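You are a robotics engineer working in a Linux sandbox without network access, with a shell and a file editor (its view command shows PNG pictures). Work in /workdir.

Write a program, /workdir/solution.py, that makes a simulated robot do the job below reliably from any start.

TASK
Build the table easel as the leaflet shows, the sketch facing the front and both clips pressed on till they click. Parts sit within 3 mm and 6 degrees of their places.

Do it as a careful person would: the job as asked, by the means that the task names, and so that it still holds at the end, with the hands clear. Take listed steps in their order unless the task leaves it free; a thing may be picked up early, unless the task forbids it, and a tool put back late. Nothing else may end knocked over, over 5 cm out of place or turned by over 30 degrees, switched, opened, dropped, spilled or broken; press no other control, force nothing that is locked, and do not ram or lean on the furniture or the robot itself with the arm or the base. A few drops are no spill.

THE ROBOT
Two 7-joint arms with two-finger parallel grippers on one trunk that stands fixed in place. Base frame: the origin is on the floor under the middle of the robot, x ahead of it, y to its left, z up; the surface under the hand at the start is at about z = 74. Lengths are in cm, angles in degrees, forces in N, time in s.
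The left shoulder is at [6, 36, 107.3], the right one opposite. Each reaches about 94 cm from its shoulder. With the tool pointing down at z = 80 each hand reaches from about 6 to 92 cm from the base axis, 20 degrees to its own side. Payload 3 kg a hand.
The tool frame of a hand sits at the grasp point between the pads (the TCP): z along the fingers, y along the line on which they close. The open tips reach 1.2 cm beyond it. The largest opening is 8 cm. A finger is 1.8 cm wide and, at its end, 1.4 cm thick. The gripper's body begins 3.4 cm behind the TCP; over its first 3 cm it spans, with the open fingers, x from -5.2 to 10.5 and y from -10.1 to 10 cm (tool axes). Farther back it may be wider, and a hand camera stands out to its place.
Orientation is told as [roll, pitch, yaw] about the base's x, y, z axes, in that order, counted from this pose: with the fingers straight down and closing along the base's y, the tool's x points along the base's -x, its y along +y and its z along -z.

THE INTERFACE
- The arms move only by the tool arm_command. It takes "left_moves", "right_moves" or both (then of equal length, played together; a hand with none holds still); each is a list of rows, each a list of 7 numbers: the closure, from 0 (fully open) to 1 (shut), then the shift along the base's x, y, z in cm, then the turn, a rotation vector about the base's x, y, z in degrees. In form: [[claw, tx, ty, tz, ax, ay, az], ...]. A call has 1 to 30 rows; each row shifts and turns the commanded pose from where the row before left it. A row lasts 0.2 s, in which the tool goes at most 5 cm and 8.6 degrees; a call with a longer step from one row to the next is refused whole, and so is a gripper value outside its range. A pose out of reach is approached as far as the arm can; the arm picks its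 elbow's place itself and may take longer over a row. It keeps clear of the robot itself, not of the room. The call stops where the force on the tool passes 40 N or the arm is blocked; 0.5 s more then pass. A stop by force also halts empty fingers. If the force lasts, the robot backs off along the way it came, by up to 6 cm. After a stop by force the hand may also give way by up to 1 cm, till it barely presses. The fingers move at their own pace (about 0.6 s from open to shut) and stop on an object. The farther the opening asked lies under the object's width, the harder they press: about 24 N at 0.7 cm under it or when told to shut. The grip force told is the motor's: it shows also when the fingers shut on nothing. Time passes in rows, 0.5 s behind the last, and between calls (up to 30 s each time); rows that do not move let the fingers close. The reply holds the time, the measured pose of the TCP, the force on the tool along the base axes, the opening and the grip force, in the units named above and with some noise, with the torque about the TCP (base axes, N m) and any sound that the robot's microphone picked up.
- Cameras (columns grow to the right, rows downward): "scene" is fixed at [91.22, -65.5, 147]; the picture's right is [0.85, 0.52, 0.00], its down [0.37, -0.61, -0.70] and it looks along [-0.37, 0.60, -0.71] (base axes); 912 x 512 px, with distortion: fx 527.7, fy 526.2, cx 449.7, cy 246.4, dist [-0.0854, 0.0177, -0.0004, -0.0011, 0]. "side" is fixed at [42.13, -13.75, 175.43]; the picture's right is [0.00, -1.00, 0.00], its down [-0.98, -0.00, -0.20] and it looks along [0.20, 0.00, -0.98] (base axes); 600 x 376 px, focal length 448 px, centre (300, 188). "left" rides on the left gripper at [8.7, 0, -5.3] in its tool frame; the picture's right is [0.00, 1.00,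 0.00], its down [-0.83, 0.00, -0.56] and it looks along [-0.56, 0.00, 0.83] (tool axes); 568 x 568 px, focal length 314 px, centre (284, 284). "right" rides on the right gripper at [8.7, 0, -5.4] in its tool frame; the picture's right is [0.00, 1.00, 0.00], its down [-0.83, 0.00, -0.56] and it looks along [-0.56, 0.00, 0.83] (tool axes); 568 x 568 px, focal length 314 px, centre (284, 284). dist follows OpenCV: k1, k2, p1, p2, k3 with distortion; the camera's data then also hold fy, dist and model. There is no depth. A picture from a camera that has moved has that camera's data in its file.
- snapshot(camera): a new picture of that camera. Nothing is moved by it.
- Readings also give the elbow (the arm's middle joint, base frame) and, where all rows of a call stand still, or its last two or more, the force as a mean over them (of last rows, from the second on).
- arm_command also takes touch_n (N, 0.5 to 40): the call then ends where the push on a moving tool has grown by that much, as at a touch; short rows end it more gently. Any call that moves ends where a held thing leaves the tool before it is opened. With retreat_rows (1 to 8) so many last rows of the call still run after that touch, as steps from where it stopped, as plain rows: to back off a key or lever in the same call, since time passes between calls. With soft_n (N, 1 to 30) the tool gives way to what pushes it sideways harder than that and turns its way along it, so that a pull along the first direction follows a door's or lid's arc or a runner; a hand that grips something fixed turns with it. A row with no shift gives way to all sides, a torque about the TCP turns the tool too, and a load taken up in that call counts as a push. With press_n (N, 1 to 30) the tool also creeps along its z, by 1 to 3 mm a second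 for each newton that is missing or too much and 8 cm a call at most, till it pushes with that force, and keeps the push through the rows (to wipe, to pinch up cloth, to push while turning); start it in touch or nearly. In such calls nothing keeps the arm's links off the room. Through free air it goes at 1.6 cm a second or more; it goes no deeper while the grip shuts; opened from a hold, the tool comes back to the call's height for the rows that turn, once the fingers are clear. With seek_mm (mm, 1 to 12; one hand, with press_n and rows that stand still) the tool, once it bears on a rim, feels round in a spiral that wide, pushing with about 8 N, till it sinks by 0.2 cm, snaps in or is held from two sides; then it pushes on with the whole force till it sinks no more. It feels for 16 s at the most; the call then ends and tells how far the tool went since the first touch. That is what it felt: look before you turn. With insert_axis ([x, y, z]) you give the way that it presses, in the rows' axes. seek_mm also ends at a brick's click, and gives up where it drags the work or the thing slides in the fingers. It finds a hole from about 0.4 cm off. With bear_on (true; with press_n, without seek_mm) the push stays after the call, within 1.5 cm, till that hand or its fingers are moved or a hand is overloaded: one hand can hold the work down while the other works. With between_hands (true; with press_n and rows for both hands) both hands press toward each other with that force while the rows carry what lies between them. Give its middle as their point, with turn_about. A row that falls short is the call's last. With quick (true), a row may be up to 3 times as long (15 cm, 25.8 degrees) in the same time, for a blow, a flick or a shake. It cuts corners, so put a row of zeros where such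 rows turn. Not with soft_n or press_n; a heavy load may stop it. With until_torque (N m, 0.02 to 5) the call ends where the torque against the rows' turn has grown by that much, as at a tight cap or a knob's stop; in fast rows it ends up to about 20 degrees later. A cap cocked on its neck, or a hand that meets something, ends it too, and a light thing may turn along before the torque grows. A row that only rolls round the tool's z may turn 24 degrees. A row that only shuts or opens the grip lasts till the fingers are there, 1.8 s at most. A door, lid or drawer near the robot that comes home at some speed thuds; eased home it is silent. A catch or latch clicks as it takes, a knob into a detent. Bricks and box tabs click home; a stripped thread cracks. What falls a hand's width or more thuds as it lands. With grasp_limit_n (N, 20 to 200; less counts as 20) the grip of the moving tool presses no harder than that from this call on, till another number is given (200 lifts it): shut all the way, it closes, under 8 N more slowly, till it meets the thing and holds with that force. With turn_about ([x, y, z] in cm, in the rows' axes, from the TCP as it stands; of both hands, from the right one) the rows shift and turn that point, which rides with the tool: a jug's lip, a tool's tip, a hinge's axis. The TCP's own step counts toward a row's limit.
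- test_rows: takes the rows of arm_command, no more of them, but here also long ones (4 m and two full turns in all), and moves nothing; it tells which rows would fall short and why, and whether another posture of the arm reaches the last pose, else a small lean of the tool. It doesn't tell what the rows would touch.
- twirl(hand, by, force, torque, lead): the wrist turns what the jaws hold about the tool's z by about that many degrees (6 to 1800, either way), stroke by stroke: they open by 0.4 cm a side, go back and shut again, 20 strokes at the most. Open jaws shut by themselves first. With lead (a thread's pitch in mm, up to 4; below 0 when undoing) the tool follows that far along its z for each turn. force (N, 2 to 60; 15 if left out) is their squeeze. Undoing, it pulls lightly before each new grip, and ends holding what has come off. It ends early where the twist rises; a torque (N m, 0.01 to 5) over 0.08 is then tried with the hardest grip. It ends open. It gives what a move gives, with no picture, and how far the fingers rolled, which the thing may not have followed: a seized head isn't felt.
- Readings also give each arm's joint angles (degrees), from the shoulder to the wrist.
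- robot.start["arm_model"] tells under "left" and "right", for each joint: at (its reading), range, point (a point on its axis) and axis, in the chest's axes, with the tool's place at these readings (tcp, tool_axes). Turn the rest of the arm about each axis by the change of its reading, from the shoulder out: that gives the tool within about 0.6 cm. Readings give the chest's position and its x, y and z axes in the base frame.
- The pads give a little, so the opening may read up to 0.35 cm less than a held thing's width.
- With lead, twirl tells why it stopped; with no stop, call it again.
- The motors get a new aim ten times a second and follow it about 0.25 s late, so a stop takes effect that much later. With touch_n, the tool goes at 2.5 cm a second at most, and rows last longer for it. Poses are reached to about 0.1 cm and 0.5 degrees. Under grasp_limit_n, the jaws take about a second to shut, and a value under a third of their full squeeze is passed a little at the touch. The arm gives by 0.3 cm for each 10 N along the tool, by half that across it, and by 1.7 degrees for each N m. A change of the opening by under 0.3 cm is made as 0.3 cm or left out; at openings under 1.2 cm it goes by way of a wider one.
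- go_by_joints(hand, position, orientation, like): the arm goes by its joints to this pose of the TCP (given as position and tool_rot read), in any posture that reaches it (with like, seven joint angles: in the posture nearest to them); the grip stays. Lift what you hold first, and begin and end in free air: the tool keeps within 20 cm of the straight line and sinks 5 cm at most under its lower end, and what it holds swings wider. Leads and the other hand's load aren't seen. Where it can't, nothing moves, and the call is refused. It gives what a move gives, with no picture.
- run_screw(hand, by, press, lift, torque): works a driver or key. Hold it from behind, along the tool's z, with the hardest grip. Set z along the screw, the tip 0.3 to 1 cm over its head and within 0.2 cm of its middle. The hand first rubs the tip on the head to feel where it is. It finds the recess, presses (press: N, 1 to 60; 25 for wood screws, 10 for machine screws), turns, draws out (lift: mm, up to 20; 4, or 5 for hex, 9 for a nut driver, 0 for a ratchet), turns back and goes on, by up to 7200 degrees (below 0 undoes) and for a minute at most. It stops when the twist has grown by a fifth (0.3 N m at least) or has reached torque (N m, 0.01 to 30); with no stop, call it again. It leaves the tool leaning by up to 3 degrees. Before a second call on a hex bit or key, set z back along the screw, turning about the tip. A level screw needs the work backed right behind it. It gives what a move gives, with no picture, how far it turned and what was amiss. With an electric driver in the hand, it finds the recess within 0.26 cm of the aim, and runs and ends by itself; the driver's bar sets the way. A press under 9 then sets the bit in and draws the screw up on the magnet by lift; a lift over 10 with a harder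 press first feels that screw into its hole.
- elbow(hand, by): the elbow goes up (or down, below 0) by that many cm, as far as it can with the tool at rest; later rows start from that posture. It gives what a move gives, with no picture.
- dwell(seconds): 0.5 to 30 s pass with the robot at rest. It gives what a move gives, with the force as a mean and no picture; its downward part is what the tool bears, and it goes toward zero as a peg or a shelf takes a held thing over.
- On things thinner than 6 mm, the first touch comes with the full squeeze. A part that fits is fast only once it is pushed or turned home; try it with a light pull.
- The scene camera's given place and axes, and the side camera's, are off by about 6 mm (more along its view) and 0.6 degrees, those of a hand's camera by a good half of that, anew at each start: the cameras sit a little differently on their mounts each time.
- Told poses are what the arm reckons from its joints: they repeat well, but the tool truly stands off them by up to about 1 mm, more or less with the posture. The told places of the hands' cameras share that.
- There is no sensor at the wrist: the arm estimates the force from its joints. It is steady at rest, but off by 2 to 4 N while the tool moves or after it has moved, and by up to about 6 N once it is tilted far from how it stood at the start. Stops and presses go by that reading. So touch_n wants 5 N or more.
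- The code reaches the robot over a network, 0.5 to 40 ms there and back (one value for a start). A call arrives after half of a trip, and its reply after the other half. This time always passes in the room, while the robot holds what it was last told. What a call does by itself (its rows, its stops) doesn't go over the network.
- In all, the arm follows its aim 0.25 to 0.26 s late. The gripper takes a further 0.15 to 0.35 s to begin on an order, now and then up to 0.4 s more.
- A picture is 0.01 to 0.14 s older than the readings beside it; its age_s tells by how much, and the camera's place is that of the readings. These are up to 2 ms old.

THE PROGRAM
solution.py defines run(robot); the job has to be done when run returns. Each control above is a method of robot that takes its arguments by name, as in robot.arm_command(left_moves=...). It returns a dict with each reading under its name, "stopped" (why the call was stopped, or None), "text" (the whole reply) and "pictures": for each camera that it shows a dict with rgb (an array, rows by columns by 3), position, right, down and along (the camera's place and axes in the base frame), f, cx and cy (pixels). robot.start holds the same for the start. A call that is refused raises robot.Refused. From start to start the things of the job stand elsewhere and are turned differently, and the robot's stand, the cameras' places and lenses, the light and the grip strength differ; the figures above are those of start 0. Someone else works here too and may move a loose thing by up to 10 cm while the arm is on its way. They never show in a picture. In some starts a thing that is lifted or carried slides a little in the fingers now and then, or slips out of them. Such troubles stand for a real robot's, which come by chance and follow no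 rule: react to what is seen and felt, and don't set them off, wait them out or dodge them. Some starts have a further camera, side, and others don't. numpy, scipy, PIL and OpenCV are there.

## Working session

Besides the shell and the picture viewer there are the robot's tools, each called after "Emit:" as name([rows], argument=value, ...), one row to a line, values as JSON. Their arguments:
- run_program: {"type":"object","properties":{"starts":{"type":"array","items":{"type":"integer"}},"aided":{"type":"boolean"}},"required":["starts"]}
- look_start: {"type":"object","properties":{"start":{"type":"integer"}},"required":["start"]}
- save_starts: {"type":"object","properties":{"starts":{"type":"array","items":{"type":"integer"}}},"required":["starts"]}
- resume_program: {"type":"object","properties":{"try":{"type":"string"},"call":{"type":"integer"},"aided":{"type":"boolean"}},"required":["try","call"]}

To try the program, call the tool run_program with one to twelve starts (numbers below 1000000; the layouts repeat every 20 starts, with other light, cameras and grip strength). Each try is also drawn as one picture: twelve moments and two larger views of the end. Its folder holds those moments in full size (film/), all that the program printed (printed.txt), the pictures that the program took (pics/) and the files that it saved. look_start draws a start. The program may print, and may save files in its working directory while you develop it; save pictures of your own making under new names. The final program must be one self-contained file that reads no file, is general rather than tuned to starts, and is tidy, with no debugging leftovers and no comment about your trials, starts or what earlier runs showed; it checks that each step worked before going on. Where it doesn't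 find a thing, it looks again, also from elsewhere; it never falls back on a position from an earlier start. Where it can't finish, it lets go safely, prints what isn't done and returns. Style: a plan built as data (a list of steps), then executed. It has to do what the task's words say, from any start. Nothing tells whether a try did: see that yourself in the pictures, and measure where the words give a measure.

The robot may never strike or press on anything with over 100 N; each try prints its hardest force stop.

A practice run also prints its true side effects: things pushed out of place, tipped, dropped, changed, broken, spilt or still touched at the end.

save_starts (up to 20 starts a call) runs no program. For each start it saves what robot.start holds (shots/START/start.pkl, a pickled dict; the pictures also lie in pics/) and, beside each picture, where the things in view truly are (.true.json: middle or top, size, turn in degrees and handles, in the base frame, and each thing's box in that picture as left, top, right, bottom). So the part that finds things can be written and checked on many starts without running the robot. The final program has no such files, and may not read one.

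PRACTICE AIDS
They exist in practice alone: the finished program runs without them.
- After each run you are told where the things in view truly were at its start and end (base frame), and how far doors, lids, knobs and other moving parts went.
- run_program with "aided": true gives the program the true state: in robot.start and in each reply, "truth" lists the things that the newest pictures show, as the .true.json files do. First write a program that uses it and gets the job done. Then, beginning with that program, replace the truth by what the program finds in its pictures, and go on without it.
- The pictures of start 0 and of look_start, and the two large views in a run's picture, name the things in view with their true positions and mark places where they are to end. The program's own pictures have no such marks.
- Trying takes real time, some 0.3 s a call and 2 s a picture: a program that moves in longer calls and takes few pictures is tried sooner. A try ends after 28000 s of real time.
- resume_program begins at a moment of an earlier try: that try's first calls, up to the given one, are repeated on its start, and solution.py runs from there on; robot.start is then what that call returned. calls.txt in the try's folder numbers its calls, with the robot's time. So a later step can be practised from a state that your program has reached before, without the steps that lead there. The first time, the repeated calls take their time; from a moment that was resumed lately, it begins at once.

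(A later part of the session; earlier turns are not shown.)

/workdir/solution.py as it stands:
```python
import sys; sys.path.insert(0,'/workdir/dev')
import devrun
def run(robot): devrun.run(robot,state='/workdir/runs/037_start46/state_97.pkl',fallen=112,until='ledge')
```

```bash
cd /workdir; ls; ls src dev tmp | head -120; wc -l src/*.py; cat dev/final.py; cat dev/stub.sh; cat dev/build.sh
```

```text
dev
pics
runs
shots
solution.py
src
start0
tmp
dev:
__pycache__
ba.py
basic.py
build.sh
devrun.py
dims.py
easel.py
exp1.py
exp2.py
exp3.py
exp4.py
final.py
rect.py
sheet.py
spy.py
stub.sh
tools.py

src:
a_geometry.py
b_parts.py
c_view.py
d_fit.py
e_find.py
f_arm.py
g_room.py
h_grips.py
i_bench.py
j_work.py
k_plan.py

tmp:
a.png
b.png
ba.pkl
back.pkl
brief.sh
cal.pkl
cal.py
cal2.pkl
calls.py
col.pkl
col.py
creep.py
d1.py
diag.py
e.py
e1.py
e2.py
e3.py
e4.py
e5.py
e6.py
e7.py
e8.py
ed.py
edit1.py
edit2.py
edit3.py
edit4.py
fallback_027.py
fallback_029.py
found.pkl
m.py
mc.py
mc1.txt
mc2.txt
mont.py
o1.txt
o2.txt
ortho.py
ov.py
overview.py
pics.py
plot.py
replay.py
seqs.pkl
side0.png
side1.png
src_v1
src_v2
src_v3
src_v4
src_v5
src_v6
src_v7
t1.py
t10.py
t11.py
t12.py
t13.py
t14.py
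t15.py
t2.py
t3.py
t4.py
t5.py
t6.py
t7.py
t8.py
t9.py
u1.py
u2.py
u3.py
v1.py
v2.py
v3.py
v4.py
v5.py
v6.py
v7.py
v8.py
w1.py
w2.py
w3.py
w4.py
w5.py
x1.py
x2.py
   191 src/a_geometry.py
    63 src/b_parts.py
   133 src/c_view.py
   271 src/d_fit.py
   179 src/e_find.py
   184 src/f_arm.py
   114 src/g_room.py
   391 src/h_grips.py
   302 src/i_bench.py
   435 src/j_work.py
    56 src/k_plan.py
  2319 total
"""Builds solution.py from src, without the development notes."""
import ast,subprocess,sys
subprocess.run(['/workdir/dev/build.sh'])
src=open('/workdir/dev/easel.py').read()
def strip(src):
    tree=ast.parse(src); lines=src.split('\n'); drop=set()
    def isnote(n): return isinstance(n,ast.Expr) and isinstance(n.value,ast.Call) and getattr(n.value.func,'id','')=='note'
    for n in ast.walk(tree):
        if isnote(n): drop|=set(range(n.lineno-1,n.end_lineno))
        if isinstance(n,ast.FunctionDef) and n.name in('note','miss'):
            drop|=set(range(n.lineno-1,n.end_lineno+(2 if n.name=='note' else 1)))
    for i,l in enumerate(lines):
        if l.rstrip().endswith('# dev'): drop.add(i)
    return '\n'.join(l for i,l in enumerate(lines) if i not in drop)
out=strip(src); ast.parse(out)
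open(sys.argv[1] if len(sys.argv)>1 else '/workdir/solution.py','w').write(out)
print(len(out.split('\n')),'lines; long:',[i+1 for i,l in enumerate(out.split('\n')) if len(l)>120])
#!/bin/bash
# usage: stub.sh [state file] [more arguments]
/workdir/dev/build.sh
if [ -z "$1" ]; then S=None; else S="'/workdir/$1'"; fi
echo "import sys; sys.path.insert(0,'/workdir/dev')
import devrun
def run(robot): devrun.run(robot,state=$S,$2)" > /workdir/solution.py
#!/bin/bash
cat /workdir/src/[a-z]_*.py > /workdir/dev/easel.py
```

```bash
cd /workdir; cat src/a_geometry.py src/b_parts.py src/c_view.py
```

```text
"""Builds the table easel: sides, rails, ledge, board, clips and cup, in the leaflet's order.

The hand cameras find the parts by colour, then fit the edges of their models. Every part is
measured again in the fingers, against its seat, before it is put in, and checked afterwards.
Lengths are in cm and poses are 4 x 4 matrices.
"""
import contextlib
import functools
import itertools
from collections import Counter, namedtuple

import cv2
import numpy as np
from scipy import ndimage
from scipy.spatial import cKDTree
from scipy.spatial.distance import cdist
from scipy.spatial.transform import Rotation

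# ---------------------------------------------------------------------------- poses

X, Y, Z = np.eye(3)
TOOL_DOWN = np.diag([-1.0, 1.0, -1.0])


def pose(position=(0, 0, 0), axes=np.eye(3)):
    result = np.eye(4)
    result[:3, :3], result[:3, 3] = axes, position
    return result


def turn(axis, degrees):
    return Rotation.from_rotvec(np.radians(degrees) * np.asarray(axis, float)).as_matrix()


def inverse(frame):
    return pose(-frame[:3, :3].T @ frame[:3, 3], frame[:3, :3].T)


def apply(frame, points):
    return np.asarray(points, float) @ frame[:3, :3].T + frame[:3, 3]


def shifted(frame, shift):
    return pose(frame[:3, 3] + shift, frame[:3, :3])


def from_twist(twist):
    """Pose from a shift and a rotation vector in radians."""
    return pose(twist[:3], Rotation.from_rotvec(twist[3:]).as_matrix())


def to_twist(frame):
    return np.r_[frame[:3, 3], Rotation.from_matrix(frame[:3, :3]).as_rotvec()]


def rigid(frame):
    """The same pose, rid of the rounding errors that repeated products pile up."""
    return from_twist(to_twist(frame))


def difference(a, b):
    """Distance in cm and angle in degrees between two poses."""
    twist = to_twist(inverse(a) @ b)
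    return np.linalg.norm(twist[:3]), np.degrees(np.linalg.norm(twist[3:]))


def unit(vector):
    return vector / np.maximum(np.linalg.norm(vector, axis=-1, keepdims=True), 1e-9)


# ---------------------------------------------------------------------------- solids

BLOCK_EDGES = [(i, i | bit) for bit in (1, 2, 4) for i in range(8) if not i & bit]
BLOCK_FACES = [[i for i in range(8) if bool(i & bit) == far] for bit in (4, 2, 1) for far in (False, True)]


def block(x, y, z):
    """The eight corners of a box with the given ranges."""
    return np.array(list(itertools.product(x, y, z)), float)


def taper(x, y, z, top_x=None, top_y=None):
    """A block whose second z face has other ranges than its first."""
    corners = block(x, y, z)
    corners[1::2] = block(top_x or x, top_y or y, z)[1::2]
    return corners


def carved(x, y, height, pockets):
    """Blocks of a slab with pockets, each given as (x range, y range, height of its floor)."""
    blocks = []
    cuts = sorted({*x, *(v for pocket in pockets for v in pocket[0])})
    for strip in zip(cuts, cuts[1:]):
        start = y[0]
        for _, span, floor in sorted((p for p in pockets if p[0][0] < np.mean(strip) < p[0][1]),
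                                     key=lambda p: p[1]):
            blocks += [block(strip, (start, span[0]), (0, height)), block(strip, span, (0, floor))]
            start = span[1]
        blocks.append(block(strip, (start, y[1]), (0, height)))
    return [b for b in blocks if np.ptp(b, axis=0).min() > 1e-6]


def around(middle, width):
    return middle - width / 2, middle + width / 2


class Solid:
    """A union of convex blocks."""

    def __init__(self, blocks):
        self.blocks = np.array(blocks)
        faces = self.blocks[:, BLOCK_FACES]
        normals = unit(np.cross(faces[:, :, 3] - faces[:, :, 0], faces[:, :, 2] - faces[:, :, 1]))
        outward = faces.mean(2) - self.blocks.mean(1)[:, None]
        self.normals = normals * np.sign((normals * outward).sum(-1, keepdims=True))
        self.offsets = (self.normals * faces.mean(2)).sum(-1)
        self.corners = self.blocks.reshape(-1, 3)
        self.low, self.high = self.corners.min(0), self.corners.max(0)
        self.middle = (self.low + self.high) / 2
        self.radius = np.linalg.norm(self.high - self.low) / 2

    def distance(self, points):
        """A lower bound of each point's distance from the solid, negative inside."""
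        beyond = np.asarray(points) @ self.normals.reshape(-1, 3).T - self.offsets.ravel()
        return beyond.reshape(*beyond.shape[:-1], *self.offsets.shape).max(-1).min(-1)

    def hit(self, origin, rays):
        """Where each ray first enters the solid, in lengths of that ray."""
        slope = rays @ self.normals.reshape(-1, 3).T
        slope[np.abs(slope) < 1e-9] = 1e-9
        at = (self.offsets.ravel() - self.normals.reshape(-1, 3) @ origin) / slope
        enter = np.where(slope < 0, at, -np.inf).reshape(len(rays), -1, 6).max(-1)
        leave = np.where(slope > 0, at, np.inf).reshape(len(rays), -1, 6).min(-1)
        return np.where((leave - enter > 5e-4) & (enter > 0), enter, np.inf).min(-1)

    def skin(self, spacing):
        """Points on the outer surface and their normals."""
        points, normals = [], []
        for corners, face_normals in zip(self.blocks, self.normals):
            for face, normal in zip(BLOCK_FACES, face_normals):
                a, b, c, d = corners[face]
                u, v = ((np.arange(n) + 0.5) / n for n in
                        np.ceil(np.linalg.norm([b - a, c - a], axis=1) / spacing))
                u, v = (w.reshape(-1, 1) for w in np.meshgrid(u, v))
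                grid = (a * (1 - u) + b * u) * (1 - v) + (c * (1 - u) + d * u) * v
                grid = grid[self.distance(grid + 0.01 * normal) > 0]
                points.append(grid)
                normals.append(np.tile(normal, (len(grid), 1)))
        return np.vstack(points), np.vstack(normals)

    def creases(self):
        """The straight edges of the surface, as pairs of ends, and the way in which each one juts out."""
        angles = (np.arange(16) + 0.5) * np.pi / 8
        lines = {}
        for corners in self.blocks:
            for i, j in BLOCK_EDGES:
                way = unit(corners[j] - corners[i])
                length = np.linalg.norm(corners[j] - corners[i])
                cuts = np.unique(np.clip((self.corners - corners[i]) @ way, 0, length).round(5))
                u = unit(np.cross(way, np.eye(3)[np.abs(way).argmin()]))
                ring = 0.01 * (np.outer(np.cos(angles), u) + np.outer(np.sin(angles), np.cross(way, u)))
                for a, b in zip(cuts, cuts[1:]):
                    inside = self.distance(corners[i] + way * (a + b) / 2 + ring) < 0
                    if inside.sum() not in (0, 7, 8, 9, 16):
                        at, jut = corners[i] @ way, -unit(ring[inside].sum(0)) * (inside.sum() < 8)
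                        key = tuple(np.r_[way, corners[i] - at * way, jut].round(4) + 0.0)
                        lines.setdefault(key, []).append([at + a, at + b])
        edges, juts = [], []
        for key, spans in lines.items():
            merged = []
            for a, b in sorted(spans):
                if merged and a <= merged[-1][1] + 1e-3:
                    merged[-1][1] = max(merged[-1][1], b)
                else:
                    merged.append([a, b])
            edges += [np.array(key[3:6]) + np.outer(span, key[:3]) for span in merged]
            juts += [key[6:]] * len(merged)
        return np.array(edges), np.array(juts)

    def outline(self, spacing):
        """Points along all edges and over the faces, for clearance tests."""
        edges = [np.linspace(a, b, int(np.linalg.norm(b - a) / spacing) + 2) for a, b in self.creases()[0]]
        return np.vstack(edges + [self.skin(2 * spacing)[0]])


def flipped(blocks, height):
    return [b[[1, 0, 3, 2, 5, 4, 7, 6]] * (1, 1, -1) + (0, 0, height) for b in blocks]


def mirrored(blocks):
    return blocks + [b[[2, 3, 0, 1, 6, 7, 4, 5]] * (1, -1, 1) for b in blocks]


# ---------------------------------------------------------------------------- the kit

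class Kind:
    """A sort of part. Its origin is under its middle; x runs to the easel's right, y to its back."""

    def __init__(self, name, colour, blocks, symmetry=1, sheet=None, rounding=0.04):
        self.name, self.colour, self.solid, self.rounding = name, colour, Solid(blocks), rounding
        self.edges, self.juts = self.solid.creases()
        self.skin, self.skin_normals = self.solid.skin(0.5)
        self.papered = np.zeros(len(self.skin), bool)
        if sheet is not None:
            self.edges = np.vstack([self.edges, sheet[[(0, 1), (1, 5), (5, 4), (4, 0)]]])
            self.juts = np.vstack([self.juts, np.zeros((4, 3))])
            self.papered = Solid([sheet]).distance(self.skin) < 0
        self.outline = self.solid.outline(0.5)
        self.twins = [pose(axes=turn(Z, 360 * i / symmetry)) for i in range(symmetry)]

    def inset(self, edges, normals):
        """How far from the sharp edges the rounded ones appear, along these normals to the lines of sight."""
        jut = np.sqrt(2) * (self.juts[edges] * normals).sum(1)
        return self.rounding * np.where(np.abs(jut) > 1, np.sign(jut) - jut, -0.3 * jut)


THICK = around(0, 0.9)
BASE = Kind("base", "red wood", carved(around(0, 24), around(0, 15), 2.0, [
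    (around(-8.5, 1.0), around(0, 12.1), 0.8),
    (around(3.5, 1.0), around(0, 12.1), 0.8),
    (around(9.2, 3.7), around(3.0, 3.7), 0.8)]), rounding=0.1)
SIDE = Kind("side", "pale wood", [
    block(THICK, (-6, -5.5), (0, 4.3)),
    block(THICK, (-5.5, 3.6), (0, 3.6)),
    taper(THICK, (-2.35, 3.6), (3.6, 13.6), top_y=(0.4, 3.6)),
    taper(THICK, (0.4, 1.7), (13.6, 15), top_y=(0.785, 1.7)),
    block(THICK, (2.7, 3.6), (13.6, 15)),
    block(THICK, (3.6, 4.3), (0, 4.6)),
    block(THICK, (4.3, 5.3), (0, 3.2)),
    block(THICK, (5.3, 6), (0, 4.6))])
RAIL = Kind("rail", "pale wood", flipped(carved(around(0, 16), THICK, 2.8, [
    (around(x, 1.02), THICK, 1.4) for x in (-6, 6)]), 2.8), symmetry=2)
LEDGE = Kind("ledge", "red wood", flipped(carved(around(0, 19), around(0, 2.9), 1.6, [
    (around(x, 1.06), around(0, 2.9), 1.0) for x in (-6, 6)]), 1.6)
    + [b + (0, 0, 1.6) for b in carved(around(0, 19), (-1.45, 0.55), 0.7, [
        (around(0, 18.05), (-1.1, 0.2), 0.0)])])
BOARD = Kind("board", "brown wood", carved(around(0, 19), around(0, 0.6), 15.5, [
    (around(x, 3.2), around(0, 0.6), 15.0) for x in (-5.5, 5.5)]),
    sheet=block(around(0, 17.1), (-0.33, -0.29), (1.5, 14.45)), rounding=0.02)
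CLIP = Kind("clip", "red", flipped(carved(around(0, 3), around(0, 1.3), 2.6, [
    (around(0, 3), around(0, 0.7), 1.2)]), 2.6), symmetry=2, rounding=0.12)
CUP = Kind("cup", "blue", carved(around(0, 3.6), around(0, 3.6), 6.0, [
    (around(0, 3.1), around(0, 3.1), 0.3)]), symmetry=4)
RACK = Kind("rack", "dark wood", carved(around(0, 17), around(0, 25), 1.8, [
    *((around(x, 1.04), around(5, 12.2), 0.6) for x in (-4, 4)),
    *((around(0, 16.2), around(y, 1.04), 0.8) for y in (-5, -10))]))
HOLDER = Kind("holder", "dark wood", carved(around(0, 20), around(0, 12), 2.0, [
    (around(0, 19.2), around(4, 0.74), 0.5)]) + [block(around(0, 14), around(-3.2, 0.6), (2, 4))])

# What the stands are made to hold, and where.
STORED = {
    RACK: [(SIDE, pose((x, 5, 0.6))) for x in (-4, 4)] + [(RAIL, pose((0, y, 0.8))) for y in (-5, -10)],
    HOLDER: [(BOARD, pose((0, 4, 0.5)))] + [(CLIP, pose((x, -3.2, 2.6))) for x in (-4, 4)],
}


# ---------------------------------------------------------------------------- things and pictures

TABLE = 74.0
# Shades of each material: logarithms of red to green, blue to green and brightness, against the table's.
SHADES = {
    "table": [(0, 0, 0), (0, 0, -0.6), (0.04, 0.02, 0.25)],
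    "paper": [(0.18, 0.05, 0.7), (0.18, 0.03, 0.2), (0.17, 0.03, -0.5), (0.14, 0, -1.3)],
    "red wood": [(0.55, -0.15, -0.2), (0.48, -0.06, -0.1), (0.4, 0.02, 0.1), (0.32, 0.08, 0.35),
                 (0.55, -0.2, -1.0), (0.68, -0.2, -1.2), (0.45, -0.2, -1.3)],
    "pale wood": [(0.34, -0.18, 0.3), (0.36, -0.25, -0.1), (0.38, -0.33, -0.4), (0.36, -0.35, -0.9)],
    "brown wood": [(0.39, -0.12, 0), (0.4, -0.24, -0.6), (0.31, -0.09, -0.45), (0.39, -0.29, -0.95)],
    "dark wood": [(0.34, -0.05, -0.2), (0.35, -0.1, -0.6), (0.35, -0.2, -0.9), (0.33, -0.18, -1.3)],
    "red": [(0.62, 0.12, 0.3), (0.78, 0.08, 0.1), (0.93, 0.03, -0.1), (1.08, 0, -0.2), (1.25, -0.05, -0.3),
            (0.9, -0.15, -0.9), (1.08, -0.18, -1.0), (1.27, -0.2, -1.0)],
    "blue": [(-0.03, 0.27, -0.1), (-0.15, 0.38, -0.4), (-0.33, 0.47, -0.7), (-0.28, 0.32, -1.1), (-0.2, 0.17, -1.6)],
}
SHADE_SPREAD = np.float32([0.06, 0.06, 0.35])


class Thing:
    """One part and where it is believed to be: on its own, or in a hand."""

    def __init__(self, kind, frame):
        self.kind, self.frame, self.hand, self.grip = kind, frame, None, None
        self.setbacks = []

    @property
    def pose(self):
        return self.hand.tool @ self.frame if self.hand else self.frame

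    def middle(self):
        return apply(self.pose, self.kind.solid.middle)

    def pass_to(self, hand):
        self.frame, self.hand = inverse(hand.tool) @ self.pose if hand else self.pose, hand


GRIPPER = Solid([
    taper((-3.2, 3.2), (-10.3, 10.3), (-11, -3.4), top_x=(-2.1, 2.1)),
    block((-5.3, -2), (-1.6, 1.6), (-8.3, -4.5)),
    block((7.3, 11.2), (-1.4, 1.4), (-8.4, -4.4)),
    taper((2, 5), (-0.6, 0.6), (-10.2, -6.6), top_x=(7, 9)),
    block((-4.5, 4.5), (-4.5, 4.5), (-22, -11)),
    block((-3.2, 3.2), (-8.6, 8.6), (-16, -11))])
PALM = Solid([block((-2.2, 2.4), (-11, 11), (-6, -3.2))])


@functools.cache
def fingers(gap, margin=0.0):
    y, m = gap / 2, margin
    return Solid(mirrored([block((-0.9 - m, 0.9 + m), (y - m, y + 1.4 + m), (-1.0 - m, 1.2 + m)),
                           taper((-1.05 - m, 1.05 + m), (y + 1.0 - m, y + 2.6 + m), (-3.6, -1.0),
                                 top_x=(-0.9 - m, 0.9 + m), top_y=(y + 0.6 - m, y + 1.5 + m))]))


def camera_pose(picture):
    axes = np.c_[picture["right"], picture["down"], picture["along"]]
    return pose(picture["position"], Rotation.from_matrix(axes).as_matrix())


class View:
    """A picture from a hand's camera."""

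    def __init__(self, picture, hand):
        self.hand, self.f = hand, picture["f"]
        self.centre = np.array([picture["cx"], picture["cy"]]) - 0.5
        self.rgb = np.asarray(picture["rgb"], np.float32)
        self.tool = pose(hand.tool[:3, 3], (camera_pose(picture) @ inverse(hand.told_mount))[:3, :3])
        self.partner_tool = hand.partner.tool
        self.fingers, self.partner_fingers = (fingers(round(each.gap, 1), 0.12) for each in (hand, hand.partner))
        logs = np.log(cv2.GaussianBlur(self.rgb, (0, 0), 0.8) + 8)
        self.shades = logs @ np.float32([[1, 0, 1 / 3], [-1, -1, 1 / 3], [0, 1, 1 / 3]])
        self.likenesses = None

    def camera(self):
        return self.tool @ self.hand.mount

    def project(self, points):
        return self.centre + self.f * points[..., :2] / np.maximum(points[..., 2:], 0.5)

    def rays(self, pixels):
        return np.concatenate([(pixels - self.centre) / self.f, np.ones_like(pixels[..., :1])], axis=-1)

    def contains(self, pixels, border=5):
        return ((pixels > border) & (pixels < np.array(self.rgb.shape[1::-1]) - 1 - border)).all(-1)

    def likeness(self, colour):
        """How much each pixel looks like this material, from 0 to 1."""
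        if self.likenesses is None:
            shades = ((self.shades - self.hand.table_shade) / SHADE_SPREAD).reshape(-1, 3)
            square, odds = (shades * shades) @ np.ones(3, np.float32), {}
            for name, typical in SHADES.items():
                nearest = np.min([t @ t - shades @ (2 * t) for t in np.float32(typical) / SHADE_SPREAD], axis=0)
                odds[name] = (1 + (square + nearest).reshape(self.rgb.shape[:2]) / 5) ** -4
            best = np.max(list(odds.values()), axis=0) + 1e-3
            self.likenesses = {name: value / best for name, value in odds.items()}
        return self.likenesses[colour]

    def edges_near(self, pixels, normals, reach, colour, inside):
        """The offsets and strengths of the strongest edges on the line across each point."""
        steps = np.arange(-reach - 3, reach + 4)
        lines = pixels[:, None] + steps[:, None] * normals[:, None]
        along = (normals @ [[0, 1], [-1, 0]])[:, None]
        profile = sum(sample(self.rgb, lines + k * along) for k in (-1.5, 0, 1.5)) / 3
        slope = np.linalg.norm(profile[:, 3:-1] - profile[:, 1:-3], axis=-1)
        before, here, after = slope[:, :-2], slope[:, 1:-1], slope[:, 2:]
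        peak = (here >= before) & (here > after) & self.contains(lines[:, 3:-3], 1)
        offsets = steps[3:-3] + 0.5 * (before - after) / np.minimum(before - 2 * here + after, -1e-3) * peak
        contrast = (here / (8 + 0.08 * np.linalg.norm(profile[:, 3:-3], axis=-1))) ** 2
        like = sample(self.likeness(colour), lines)
        strengths = peak * contrast / (1 + contrast)
        for side, within in zip((like[:, :-6] + like[:, 1:-5], like[:, 5:-1] + like[:, 6:]), inside):
            strengths = strengths * np.where(within[:, None], 0.3 + 0.35 * side, 1 - 0.15 * side)
        best = np.argsort(-strengths, axis=1)[:, :3 + reach // 4]
        return np.take_along_axis(offsets, best, 1), np.take_along_axis(strengths, best, 1)


def sample(image, pixels):
    """The image's values at a two-dimensional array of pixel places."""
    return cv2.remap(image, pixels.astype(np.float32), None, cv2.INTER_LINEAR)


def first_hit(solids, rays):
    """Where rays from the camera first meet one of these solids, each given with its pose in the camera."""
    first, ways = np.full(len(rays), np.inf), unit(rays)
    for solid, frame in solids:
        centre = apply(frame, solid.middle)
        near = centre @ centre - (ways @ centre) ** 2 < solid.radius ** 2
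        if near.any():
            first[near] = np.minimum(first[near], solid.hit(inverse(frame)[:3, 3], rays[near] @ frame[:3, :3]))
    return first
```

```bash
cd /workdir; cat src/d_fit.py src/e_find.py
```

```text
# ---------------------------------------------------------------------------- fitting edges

EDGE_ERROR = 0.012
TRUST = 2.0
# The shifts and turns that some parts are free to make in their seats. The others sway with the sides.
PLAY = {SIDE: ((0.05, 0.06, 0.04), (0.4, 2.0, 0.4)), BOARD: ((0.3, 0.2, 0.05), (1.0, 0.4, 0.4)),
        CLIP: ((0.3, 0.1, 0.06), 1.0)}


class Unknown:
    """A small motion of something about a frame, with the value and the spread expected of it."""

    def __init__(self, frame, shift, degrees, expected=np.zeros(6), start=np.zeros(6)):
        self.frame, self.expected, self.twist = frame, expected, start
        self.spread = np.r_[np.broadcast_to(shift, 3), np.radians(np.broadcast_to(degrees, 3))]

    def motion(self):
        return self.frame @ from_twist(self.twist) @ inverse(self.frame)

    def plausible(self):
        return (np.abs(self.twist - self.expected) < 3.5 * self.spread).all()


def at_rest(thing, shift, degrees):
    """A part may have slid and turned on what it stands on; a thin one may lean in its slot."""
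    if np.abs(thing.pose[2, :3]).max() < 0.985:
        return loose(thing, shift, degrees)
    if thing.pose[2, 2] < 0.5:
        return Unknown(pose(thing.middle()), (shift, shift, 0.05), (0.3, 0.3, degrees))
    leaning = np.where(thing.kind.solid.high[1::-1] < 0.7, min(degrees, 2), 0.12)
    return Unknown(thing.pose, (shift, shift, 0.04), (*leaning, degrees))


def in_fingers(thing, shift, degrees, start=np.zeros(6)):
    """A part may slide along the pads and turn about their middle, but it stays flat against them."""
    pads, rock = pose(0.3 * Z), thing.grip.rock
    flat = to_twist(inverse(thing.frame @ thing.grip.tool @ pads) @ pads) * (0, 1, 0, 1, 0, 1)
    return Unknown(pads, (shift, 0.1, shift), (rock, degrees, rock), flat + start, start)


def in_seat(thing, seat):
    """A part has a little play about its seat."""
    back = min((to_twist(inverse(thing.pose) @ seat @ twin) for twin in thing.kind.twins), key=np.linalg.norm)
    sway = 0.05 + 0.02 * (seat[2, 3] - TABLE)
    return Unknown(thing.pose, *PLAY.get(thing.kind, ((sway, 0.06, 0.04), 0.4)), back)


def loose(thing, shift, degrees):
    return Unknown(pose(thing.middle(), thing.pose[:3, :3]), shift, degrees)


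# For every point: how the unknowns move it, the offsets and strengths of the picture's edges near it, the
# pixels in a centimetre, the edge that it lies on, the direction in the part along which it measures, and
# whether it lies within the part's outline.
EdgePoints = namedtuple("EdgePoints", "slopes offsets strengths scale edges ways inner")


def joined(rows):
    return EdgePoints(*map(np.concatenate, zip(*(points for _, points in rows)))) if rows else None


class Fit:
    """Moves things, and if asked the cameras, till their edges lie on those of the pictures.

    `unknowns` maps each thing, hand (for its camera's mount) or view (for the arm's error in
    that picture) to an Unknown. Things that ride on another one name it in `carried`.
    """

    def __init__(self, views, unknowns, scene, carried=None):
        self.views, self.unknowns, self.carried = views, unknowns, carried or {}
        self.things = [key for key in unknowns if isinstance(key, Thing)]
        self.things += [thing for thing in self.carried if thing not in unknowns]
        self.scene = list(dict.fromkeys(self.things + list(scene)))
        self.columns = {key: slice(6 * i, 6 * i + 6) for i, key in enumerate(unknowns)}
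        self.spread = np.concatenate([u.spread for u in unknowns.values()] + [[]])

    def motion(self, key):
        return self.unknowns[key].motion() if key in self.unknowns else np.eye(4)

    def frames(self, view):
        """The tool's frame and the world's, as this view's camera has them."""
        tool = inverse(self.motion(view.hand) @ view.hand.mount)
        return tool, tool @ inverse(view.tool @ self.motion(view))

    def parent(self, thing, view):
        """The frame in which a thing's pose is kept, as this view's camera has it."""
        tool, world = self.frames(view)
        if thing.hand:
            return tool if thing.hand is view.hand else world @ view.partner_tool
        return world @ self.motion(self.carried.get(thing))

    def seen_pose(self, thing, view):
        return self.parent(thing, view) @ self.motion(thing) @ thing.frame

    def slopes(self, thing, view, points, pull):
        """How each unknown moves the picture of these points along `pull`."""
        tool, world = self.frames(view)
        movers = [(thing, self.parent(thing, view), 1), (view.hand, tool, -1)]
        if thing.hand is not view.hand:
            movers += [(view, tool, -1), (self.carried.get(thing), world, 1)]
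        slopes = np.zeros((len(points), len(self.spread)))
        for key, parent, sign in movers:
            if key in self.unknowns:
                frame = parent @ self.unknowns[key].frame
                arm = points - apply(frame, self.unknowns[key].twist[:3])
                slopes[:, self.columns[key]] = sign * np.c_[pull @ frame[:3, :3],
                                                            np.cross(arm, pull) @ frame[:3, :3]]
        return slopes

    def hiders(self, view):
        tool, world = self.frames(view)
        return [(thing.kind.solid, self.seen_pose(thing, view)) for thing in self.scene] + [
            (PALM, tool), (view.fingers, tool), (GRIPPER, world @ view.partner_tool),
            (view.partner_fingers, world @ view.partner_tool)]

    def visible(self, view, points):
        """Which of these points, given in the camera's frame, are in the picture and not hidden."""
        keep = (points[:, 2] > 2) & view.contains(view.project(points))
        keep[keep] = first_hit(self.hiders(view), points[keep]) > 0.997
        return keep

    def samples(self, view, thing, spacing):
        """Visible points on a thing's edges: place, pixel, edge normal in the picture, edge number."""
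        ends = apply(self.seen_pose(thing, view), thing.kind.edges)
        numbers = np.flatnonzero(ends[:, :, 2].max(1) > 2)
        ends = ends[numbers]
        lengths = np.linalg.norm(np.diff(view.project(ends), axis=1)[:, 0], axis=1)
        counts = np.clip((lengths - 2) / spacing, 0, 60).round().astype(int)
        edge = np.repeat(np.arange(len(ends)), counts)
        part = (np.arange(len(edge)) - np.repeat(counts.cumsum() - counts, counts) + 1) / (counts[edge] + 1)
        way = ends[edge, 1] - ends[edge, 0]
        points = ends[edge, 0] + part[:, None] * way
        pixels = view.project(points)
        along = unit(view.project(points + 1e-3 * way) - pixels)
        keep = self.visible(view, points)
        return points[keep], pixels[keep], along[keep] @ [[0, 1], [-1, 0]], numbers[edge[keep]]

    def measure(self, reach, spacing, apart):
        """The edge points of each thing in each picture."""
        rows = []
        for view in self.views:
            for thing in self.things:
                points, pixels, normals, edges = self.samples(view, thing, spacing)
                keep = uncrowded(pixels, normals, apart)
                points, pixels, normals, edges = points[keep], pixels[keep], normals[keep], edges[keep]
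                if len(points) < 3:
                    continue
                pull = np.c_[normals, -(normals * points[:, :2]).sum(1) / points[:, 2]] * view.f / points[:, 2:]
                frame = self.seen_pose(thing, view)
                inside = [np.isfinite(thing.kind.solid.hit(
                    inverse(frame)[:3, 3], view.rays(pixels + side * normals) @ frame[:3, :3])) for side in (-2, 2)]
                offsets, strengths = view.edges_near(pixels, normals, reach, thing.kind.colour, inside)
                scale, ways = np.linalg.norm(pull, axis=1), unit(pull) @ frame[:3, :3]
                offsets -= (scale * thing.kind.inset(edges, ways))[:, None]
                rows.append((thing, EdgePoints(self.slopes(thing, view, points, pull), offsets, strengths,
                                               scale, edges, ways, inside[0] & inside[1])))
        return rows

    def twists(self):
        return np.concatenate([u.twist for u in self.unknowns.values()])

    def step(self, change):
        for key, unknown in self.unknowns.items():
            unknown.twist = unknown.twist + change[self.columns[key]]

    def settle(self, data, change, widths):
        """Robust least squares from `change` on, each point drawn to its best edge nearby.

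        The points of one edge may all be a little out together, as its look depends on the light.
        """
        slopes, offsets, strengths, scale, edges = data[:5]
        rows, firsts = np.arange(len(slopes)), np.flatnonzero(np.diff(edges, prepend=-1))
        twists = np.concatenate([u.twist - u.expected for u in self.unknowns.values()])
        for width in widths:
            misses = offsets - (slopes @ change)[:, None]
            weights = strengths * np.exp(-0.5 * (misses / width) ** 2)
            best = weights.argmax(1)
            weight = TRUST * weights[rows, best] / max(width, 1.0) ** 2
            both, bias = np.c_[slopes, offsets[rows, best]], EDGE_ERROR * scale
            common = np.add.reduceat(both * (weight * bias)[:, None], firsts)
            sums = (both.T * weight) @ both - (common.T / (1 + np.add.reduceat(weight * bias ** 2, firsts))) @ common
            normal = sums[:-1, :-1] + np.diag(self.spread ** -2)
            change = np.linalg.solve(normal, sums[:-1, -1] - twists / self.spread ** 2)
        return change, weights[rows, best].sum() - 0.5 * (((twists + change) / self.spread) ** 2).sum()

    def search(self, reach):
        """Tries many motions within the expected spread and takes the best."""
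        data = joined(self.measure(reach, 7, 0))
        if data is None:
            return self
        slopes, offsets, strengths = data[:3]
        width = max(1.5, reach / 9)
        table = (strengths[:, :, None] * np.exp(
            -0.5 * ((offsets[:, :, None] - np.arange(-reach - 1, reach + 2)) / width) ** 2)).max(1)
        table[:, [0, -1]] = 0
        trials = np.random.default_rng(0).normal(size=(2500, len(self.spread))) * self.spread
        trials[0] = 0
        cells = np.clip(np.rint(trials @ slopes.T) + reach + 1, 0, 2 * reach + 2).astype(int)
        scores = table[np.arange(len(table)), cells].sum(1)
        seeds = trials[np.r_[0, np.argsort(-scores)[:14]]]
        widths = np.geomspace(1.5 * width, 1.1, 8)
        self.step(max((self.settle(data, seed, widths) for seed in seeds), key=lambda found: found[1])[0])
        return self

    def refine(self, rounds=((6, 2.5), (4, 1.2))):
        for reach, width in rounds:
            data = joined(self.measure(reach, 4, 3.5))
            if data is not None:
                self.step(self.settle(data, np.zeros(len(self.spread)), np.geomspace(width, 0.8, 5))[0])
        return self

    def support(self, wary=True, inner=1.0):
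        """For each thing, the share of its edge points that the pictures confirm, and their number.

        If wary, the edges across each axis count on their own too: a bar's long edges can't outvote its ends.
        `inner` is how much it counts that an edge between two faces of the thing doesn't show.
        """
        rows, result = self.measure(4, 4, 3.5), dict.fromkeys(self.things, (0.0, 0))
        for thing in self.things:
            data = joined([row for row in rows if row[0] is thing])
            if data is not None:
                found = (data.strengths * (np.abs(data.offsets) < 1.2)).max(1) > 0.25
                weights = data.ways ** 2 * np.where(data.inner & ~found, inner, 1)[:, None]
                overall = found.sum() / weights.sum()
                by_axis = (found @ weights + 6 * overall) / (weights.sum(0) + 6)
                result[thing] = min(overall, by_axis.min() + 0.2 if wary else 1), len(found)
        return result

    def colouring(self, thing):
        """How well the pictures show a thing's own colours on its faces, from 0 to 1."""
        kind, total, weight = thing.kind, 0.0, 1e-9
        for view in self.views:
            frame = self.seen_pose(thing, view)
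            points = apply(frame, kind.skin)
            area = -(kind.skin_normals @ frame[:3, :3].T * unit(points)).sum(1) / (points ** 2).sum(1)
            keep = np.flatnonzero(area > 0)
            keep = keep[self.visible(view, points[keep])]
            if len(keep):
                own, paper = (sample(view.likeness(colour), view.project(points[keep])[None])[0]
                              for colour in (kind.colour, "paper"))
                total += np.where(kind.papered[keep], paper, own) @ area[keep]
                weight += area[keep].sum()
        return total / weight

    def quality(self, thing):
        share, count = self.support()[thing]
        return share * count / (count + 4) * self.colouring(thing)

    def commit(self):
        for thing in self.things:
            thing.frame = rigid(self.motion(self.carried.get(thing)) @ self.motion(thing) @ thing.frame)
        for key, unknown in self.unknowns.items():
            if isinstance(key, View):
                key.tool = key.tool @ unknown.motion()
            elif not isinstance(key, Thing):
                key.mount = unknown.motion() @ key.mount
            unknown.twist = np.zeros(6)
        return self


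def uncrowded(pixels, normals, apart):
    """Leaves out the points that have another, parallel edge so near that the two blur together."""
    keep = np.ones(len(pixels), bool)
    if apart and len(pixels):
        i, j = cKDTree(pixels).query_pairs(apart + 1.5, output_type="ndarray").T
        across = np.abs(((pixels[i] - pixels[j]) * normals[i]).sum(1))
        crowded = (np.abs((normals[i] * normals[j]).sum(1)) > 0.9) & (across > 0.7) & (across < apart)
        keep[i[crowded]] = keep[j[crowded]] = False
    return keep


# ---------------------------------------------------------------------------- finding things

CELL = 0.4
FACES_UP = [np.eye(3), turn(X, 90), turn(X, -90), turn(X, 180), turn(Y, 90), turn(Y, -90)]


def table_shade(views):
    """The table's shade in one camera: that of the greenest part of what lies before the robot."""
    cells = np.array(list(itertools.product(range(40, 90), range(-35, 35), [TABLE])))
    shades = []
    for view in views:
        points = apply(inverse(view.camera()), cells)
        shades.append(sample(view.shades, view.project(points[Fit([], {}, []).visible(view, points)])[None])[0])
    shades = np.vstack(shades)
    shade = np.median(shades[shades[:, 0] < np.percentile(shades[:, 0], 30)], axis=0)
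    return np.median(shades[np.abs(shades - shade)[:, :2].max(1) < 0.07], axis=0)


def resting(kind):
    """The different ways in which a part can lie on a level top, each with its middle over the origin."""
    ways = []
    for axes in FACES_UP:
        size = np.abs(axes) @ (kind.solid.high - kind.solid.low)
        same = any(np.allclose(axes[2] @ twin[:3, :3], way[2, :3]) for way in ways for twin in kind.twins)
        if size[2] < 4 * size[:2].min() and not same:
            ways.append(pose(Z * size[2] / 2 - axes @ kind.solid.middle, axes))
    return ways


def ways_up(kind, upright):
    """The same with those that look alike, as far as the part lies (0) or stands on its head (-1) in them."""
    return [way @ twin for way in resting(kind) for twin in kind.twins if round(way[2, 2]) == upright]


def tipped(kind, way):
    """A way up; for a small part also the same on one of its edges, from which it drops back when it is let go."""
    tips = itertools.product((X, Y), (14, -14)) if kind.solid.radius < 5 else ()
    frames = [pose(axes=turn(*tip)) @ way for tip in tips]
    return [way] + [shifted(frame, -Z * apply(frame, kind.solid.corners)[:, 2].min()) for frame in frames]


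def settled(kind, frame):
    """The pose in which a part comes to rest on the table when it is let go a little askew."""
    up = frame[:3, :3] @ np.round(frame[2, :3] / np.abs(frame[2, :3]).max() * 0.501)
    edge = min(apply(frame, kind.solid.corners), key=lambda corner: corner[2])
    return pose((*edge[:2], TABLE), Rotation.align_vectors([Z], [up])[0].as_matrix()) @ pose(-edge) @ frame


def apart(kind, a, b):
    """How far a part's corners lie apart in two poses; a turn that leaves it looking the same doesn't count."""
    corners = block(*zip(kind.solid.low, kind.solid.high))
    return min(np.linalg.norm(apply(a @ twin, corners) - apply(b, corners), axis=1).max() for twin in kind.twins)


def nearest_twin(kind, a, b):
    """Of the turns that leave a part looking the same, the one that takes pose a nearest to b."""
    return min(kind.twins, key=lambda twin: difference(a @ twin, b)[1])


def crowded(thing, scene, share):
    """Whether more than this share of a thing would lie in the bulk of another one."""
    for other in scene:
        points = apply(inverse(other.pose) @ thing.pose, thing.kind.skin[::7])
        if other.hand is None and (other.kind.solid.distance(points) < 0.05).mean() > share:
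            return True
    return False


class Chart:
    """What several pictures show on level planes over the table, as far as no known thing hides it."""

    def __init__(self, views, scene, x=(18, 116), y=(-70, 62)):
        self.views, self.scene = views, scene
        self.cells = np.stack(np.meshgrid(np.arange(*x, CELL), np.arange(*y, CELL), [0.0], indexing="ij"), -1)[:, :, 0]
        self.depths = []
        for view in views:
            pixels = np.stack(np.meshgrid(*(np.arange(0.0, n, 4) for n in view.rgb.shape[1::-1])), -1)
            depth = first_hit(Fit([], {}, scene).hiders(view), view.rays(pixels).reshape(-1, 3))
            depth = np.minimum(depth, 500).reshape(pixels.shape[:2]).astype(np.float32)
            self.depths.append(cv2.erode(depth, np.ones((3, 3))))

    def agreed(self, colour, height):
        """How well the pictures agree that each cell at this height is of this material.

        Bare table speaks more against it than another colour does, which may be something in front.
        """
        logs, count = -0.5, 0.25
        for view, depth in zip(self.views, self.depths):
            points = apply(inverse(view.camera()), self.cells + Z * height)
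            pixels = view.project(points)
            seen = view.contains(pixels) & (points[..., 2] > 2) & (points[..., 2] < sample(depth, pixels / 4) + 1)
            likeness = np.maximum(view.likeness(colour), 0.3 - 0.22 * view.likeness("table"))
            logs, count = logs + seen * sample(np.log(likeness), pixels), count + seen
        return np.exp(logs / count)

    def guesses(self, kind, ways, floors, count):
        """The poses at which the part's footprint best matches its colour."""
        found = []
        for way, floor in itertools.product(ways, floors):
            middle = apply(way, kind.solid.middle)
            layer = self.agreed(kind.colour, floor + middle[2]).astype(np.float32)
            half = int((kind.solid.radius + 2) / CELL)
            for yaw in range(0, 360, 4):
                placed = pose(axes=turn(Z, yaw)) @ way
                scores = cv2.filter2D(layer, -1, footprint(kind, placed, half), borderType=cv2.BORDER_REPLICATE)
                peaks = np.argwhere((scores == cv2.dilate(scores, np.ones((7, 7)))) & (scores > 0.12))
                for i, j in sorted(peaks, key=lambda at: -scores[tuple(at)])[:4]:
                    found.append((scores[i, j], shifted(placed, self.cells[i, j] + Z * floor)))
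        best = []
        for _, frame in sorted(found, key=lambda entry: -entry[0]):
            if (all(apart(kind, frame, other) > 0.25 * kind.solid.radius for other in best)
                    and not crowded(Thing(kind, frame), self.scene, 0.3)):
                best.append(frame)
            if len(best) == count:
                break
        return best

    def backdrop(self):
        """Points that fill the leaflets leaning at the back, the wall's distance, and the bare table's cells."""
        patches, _ = ndimage.label(ndimage.binary_erosion(self.agreed("table", TABLE) > 0.62))
        central = patches[:, np.abs(self.cells[0, :, 1]) < 25]
        bare = np.isin(patches, np.flatnonzero(np.bincount(central.ravel()) * CELL ** 2 > 20)) & (patches > 0)
        pale = cv2.blur(np.float32(self.agreed("paper", TABLE) > 0.4), (5, 11)) > 0.5
        xs, ys = self.cells[:, 0, 0], self.cells[0, :, 1]
        rows = np.flatnonzero(bare.sum(0) * CELL > 5)
        fronts = np.full(len(ys), np.inf)
        for row in rows:
            ground = np.flatnonzero(bare[:, row])
            behind = np.flatnonzero(pale[:, row] & (xs > xs[ground[5]] + 25))
            fronts[row] = xs[behind[0] if len(behind) else ground[-1]]
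        wall = np.percentile(fronts[rows], 92)
        fronts = ndimage.minimum_filter(ndimage.grey_opening(ndimage.median_filter(fronts, 31), 31), 9) - 0.6
        for x, y, _ in (point for thing in self.scene for point in apply(thing.pose, thing.kind.outline[::5])):
            fronts[np.abs(ys - y) < 2] = np.maximum(fronts[np.abs(ys - y) < 2], x + 0.5)
        points = [(x, y, TABLE + z) for y, front in zip(ys[::4], fronts[::4]) if front < wall - 5
                  for z in np.arange(0, 29, 1.6) for x in np.arange(front + z / 1.65, min(front + 22, wall), 2.5)]
        return np.reshape(points, (-1, 3)), wall, self.cells[bare][:, :2]


def footprint(kind, frame, half):
    """Weights for matching: positive under the part, negative in a ring around it."""
    under = np.zeros((2 * half + 1,) * 2, np.uint8)
    for corners in apply(frame, kind.solid.blocks):
        hull = cv2.convexHull(np.rint(16 * (corners[:, 1::-1] / CELL + half)).astype(np.int32))
        cv2.fillConvexPoly(under, hull, 1, shift=4)
    away = cv2.distanceTransform(1 - under, cv2.DIST_L2, 3) * CELL
    ring = (away > 0.5) & (away < 1.8)
    return np.float32(under / under.sum() - ring / ring.sum())


def mount_error(hand, cm, degrees):
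    return Unknown(pose(hand.mount[:3, 3]), cm, degrees)


def pixels_for(cm, thing, views):
    """How many pixels this length takes up at the thing, in the nearest picture."""
    return int(np.clip(max(cm * v.f / np.linalg.norm(v.camera()[:3, 3] - thing.middle()) for v in views), 8, 30))


def recognise(kind, guesses, views, scene, load=(), hands=(), askew=False):
    """Fits a part with its load at each guessed pose; gives the best quality and its fit.

    The cameras of the given hands are adjusted too. A part that may be askew is free to tip and rise.
    """
    best = 0.0, None
    for frame in guesses:
        thing = Thing(kind, frame)
        if askew:
            for cm, degrees in ((1.0, 10), (0.6, 6)):
                Fit(views, {thing: loose(thing, cm, degrees)}, scene).search(30).refine().commit()
        unknowns = {thing: (loose if askew else at_rest)(thing, 0.7, min(15, 30 / kind.solid.radius))}
        unknowns.update({hand: mount_error(hand, 0.35, 0.3) for hand in hands})
        riders = {Thing(rider, frame @ seat): thing for rider, seat in load}
        fit = Fit(views, unknowns, scene, riders).search(pixels_for(2.2, thing, views)).refine()
        if not crowded(Thing(kind, fit.motion(thing) @ thing.frame), scene, 0.4):
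            best = max(best, (fit.quality(thing), fit), key=lambda entry: entry[0])
    return best
```

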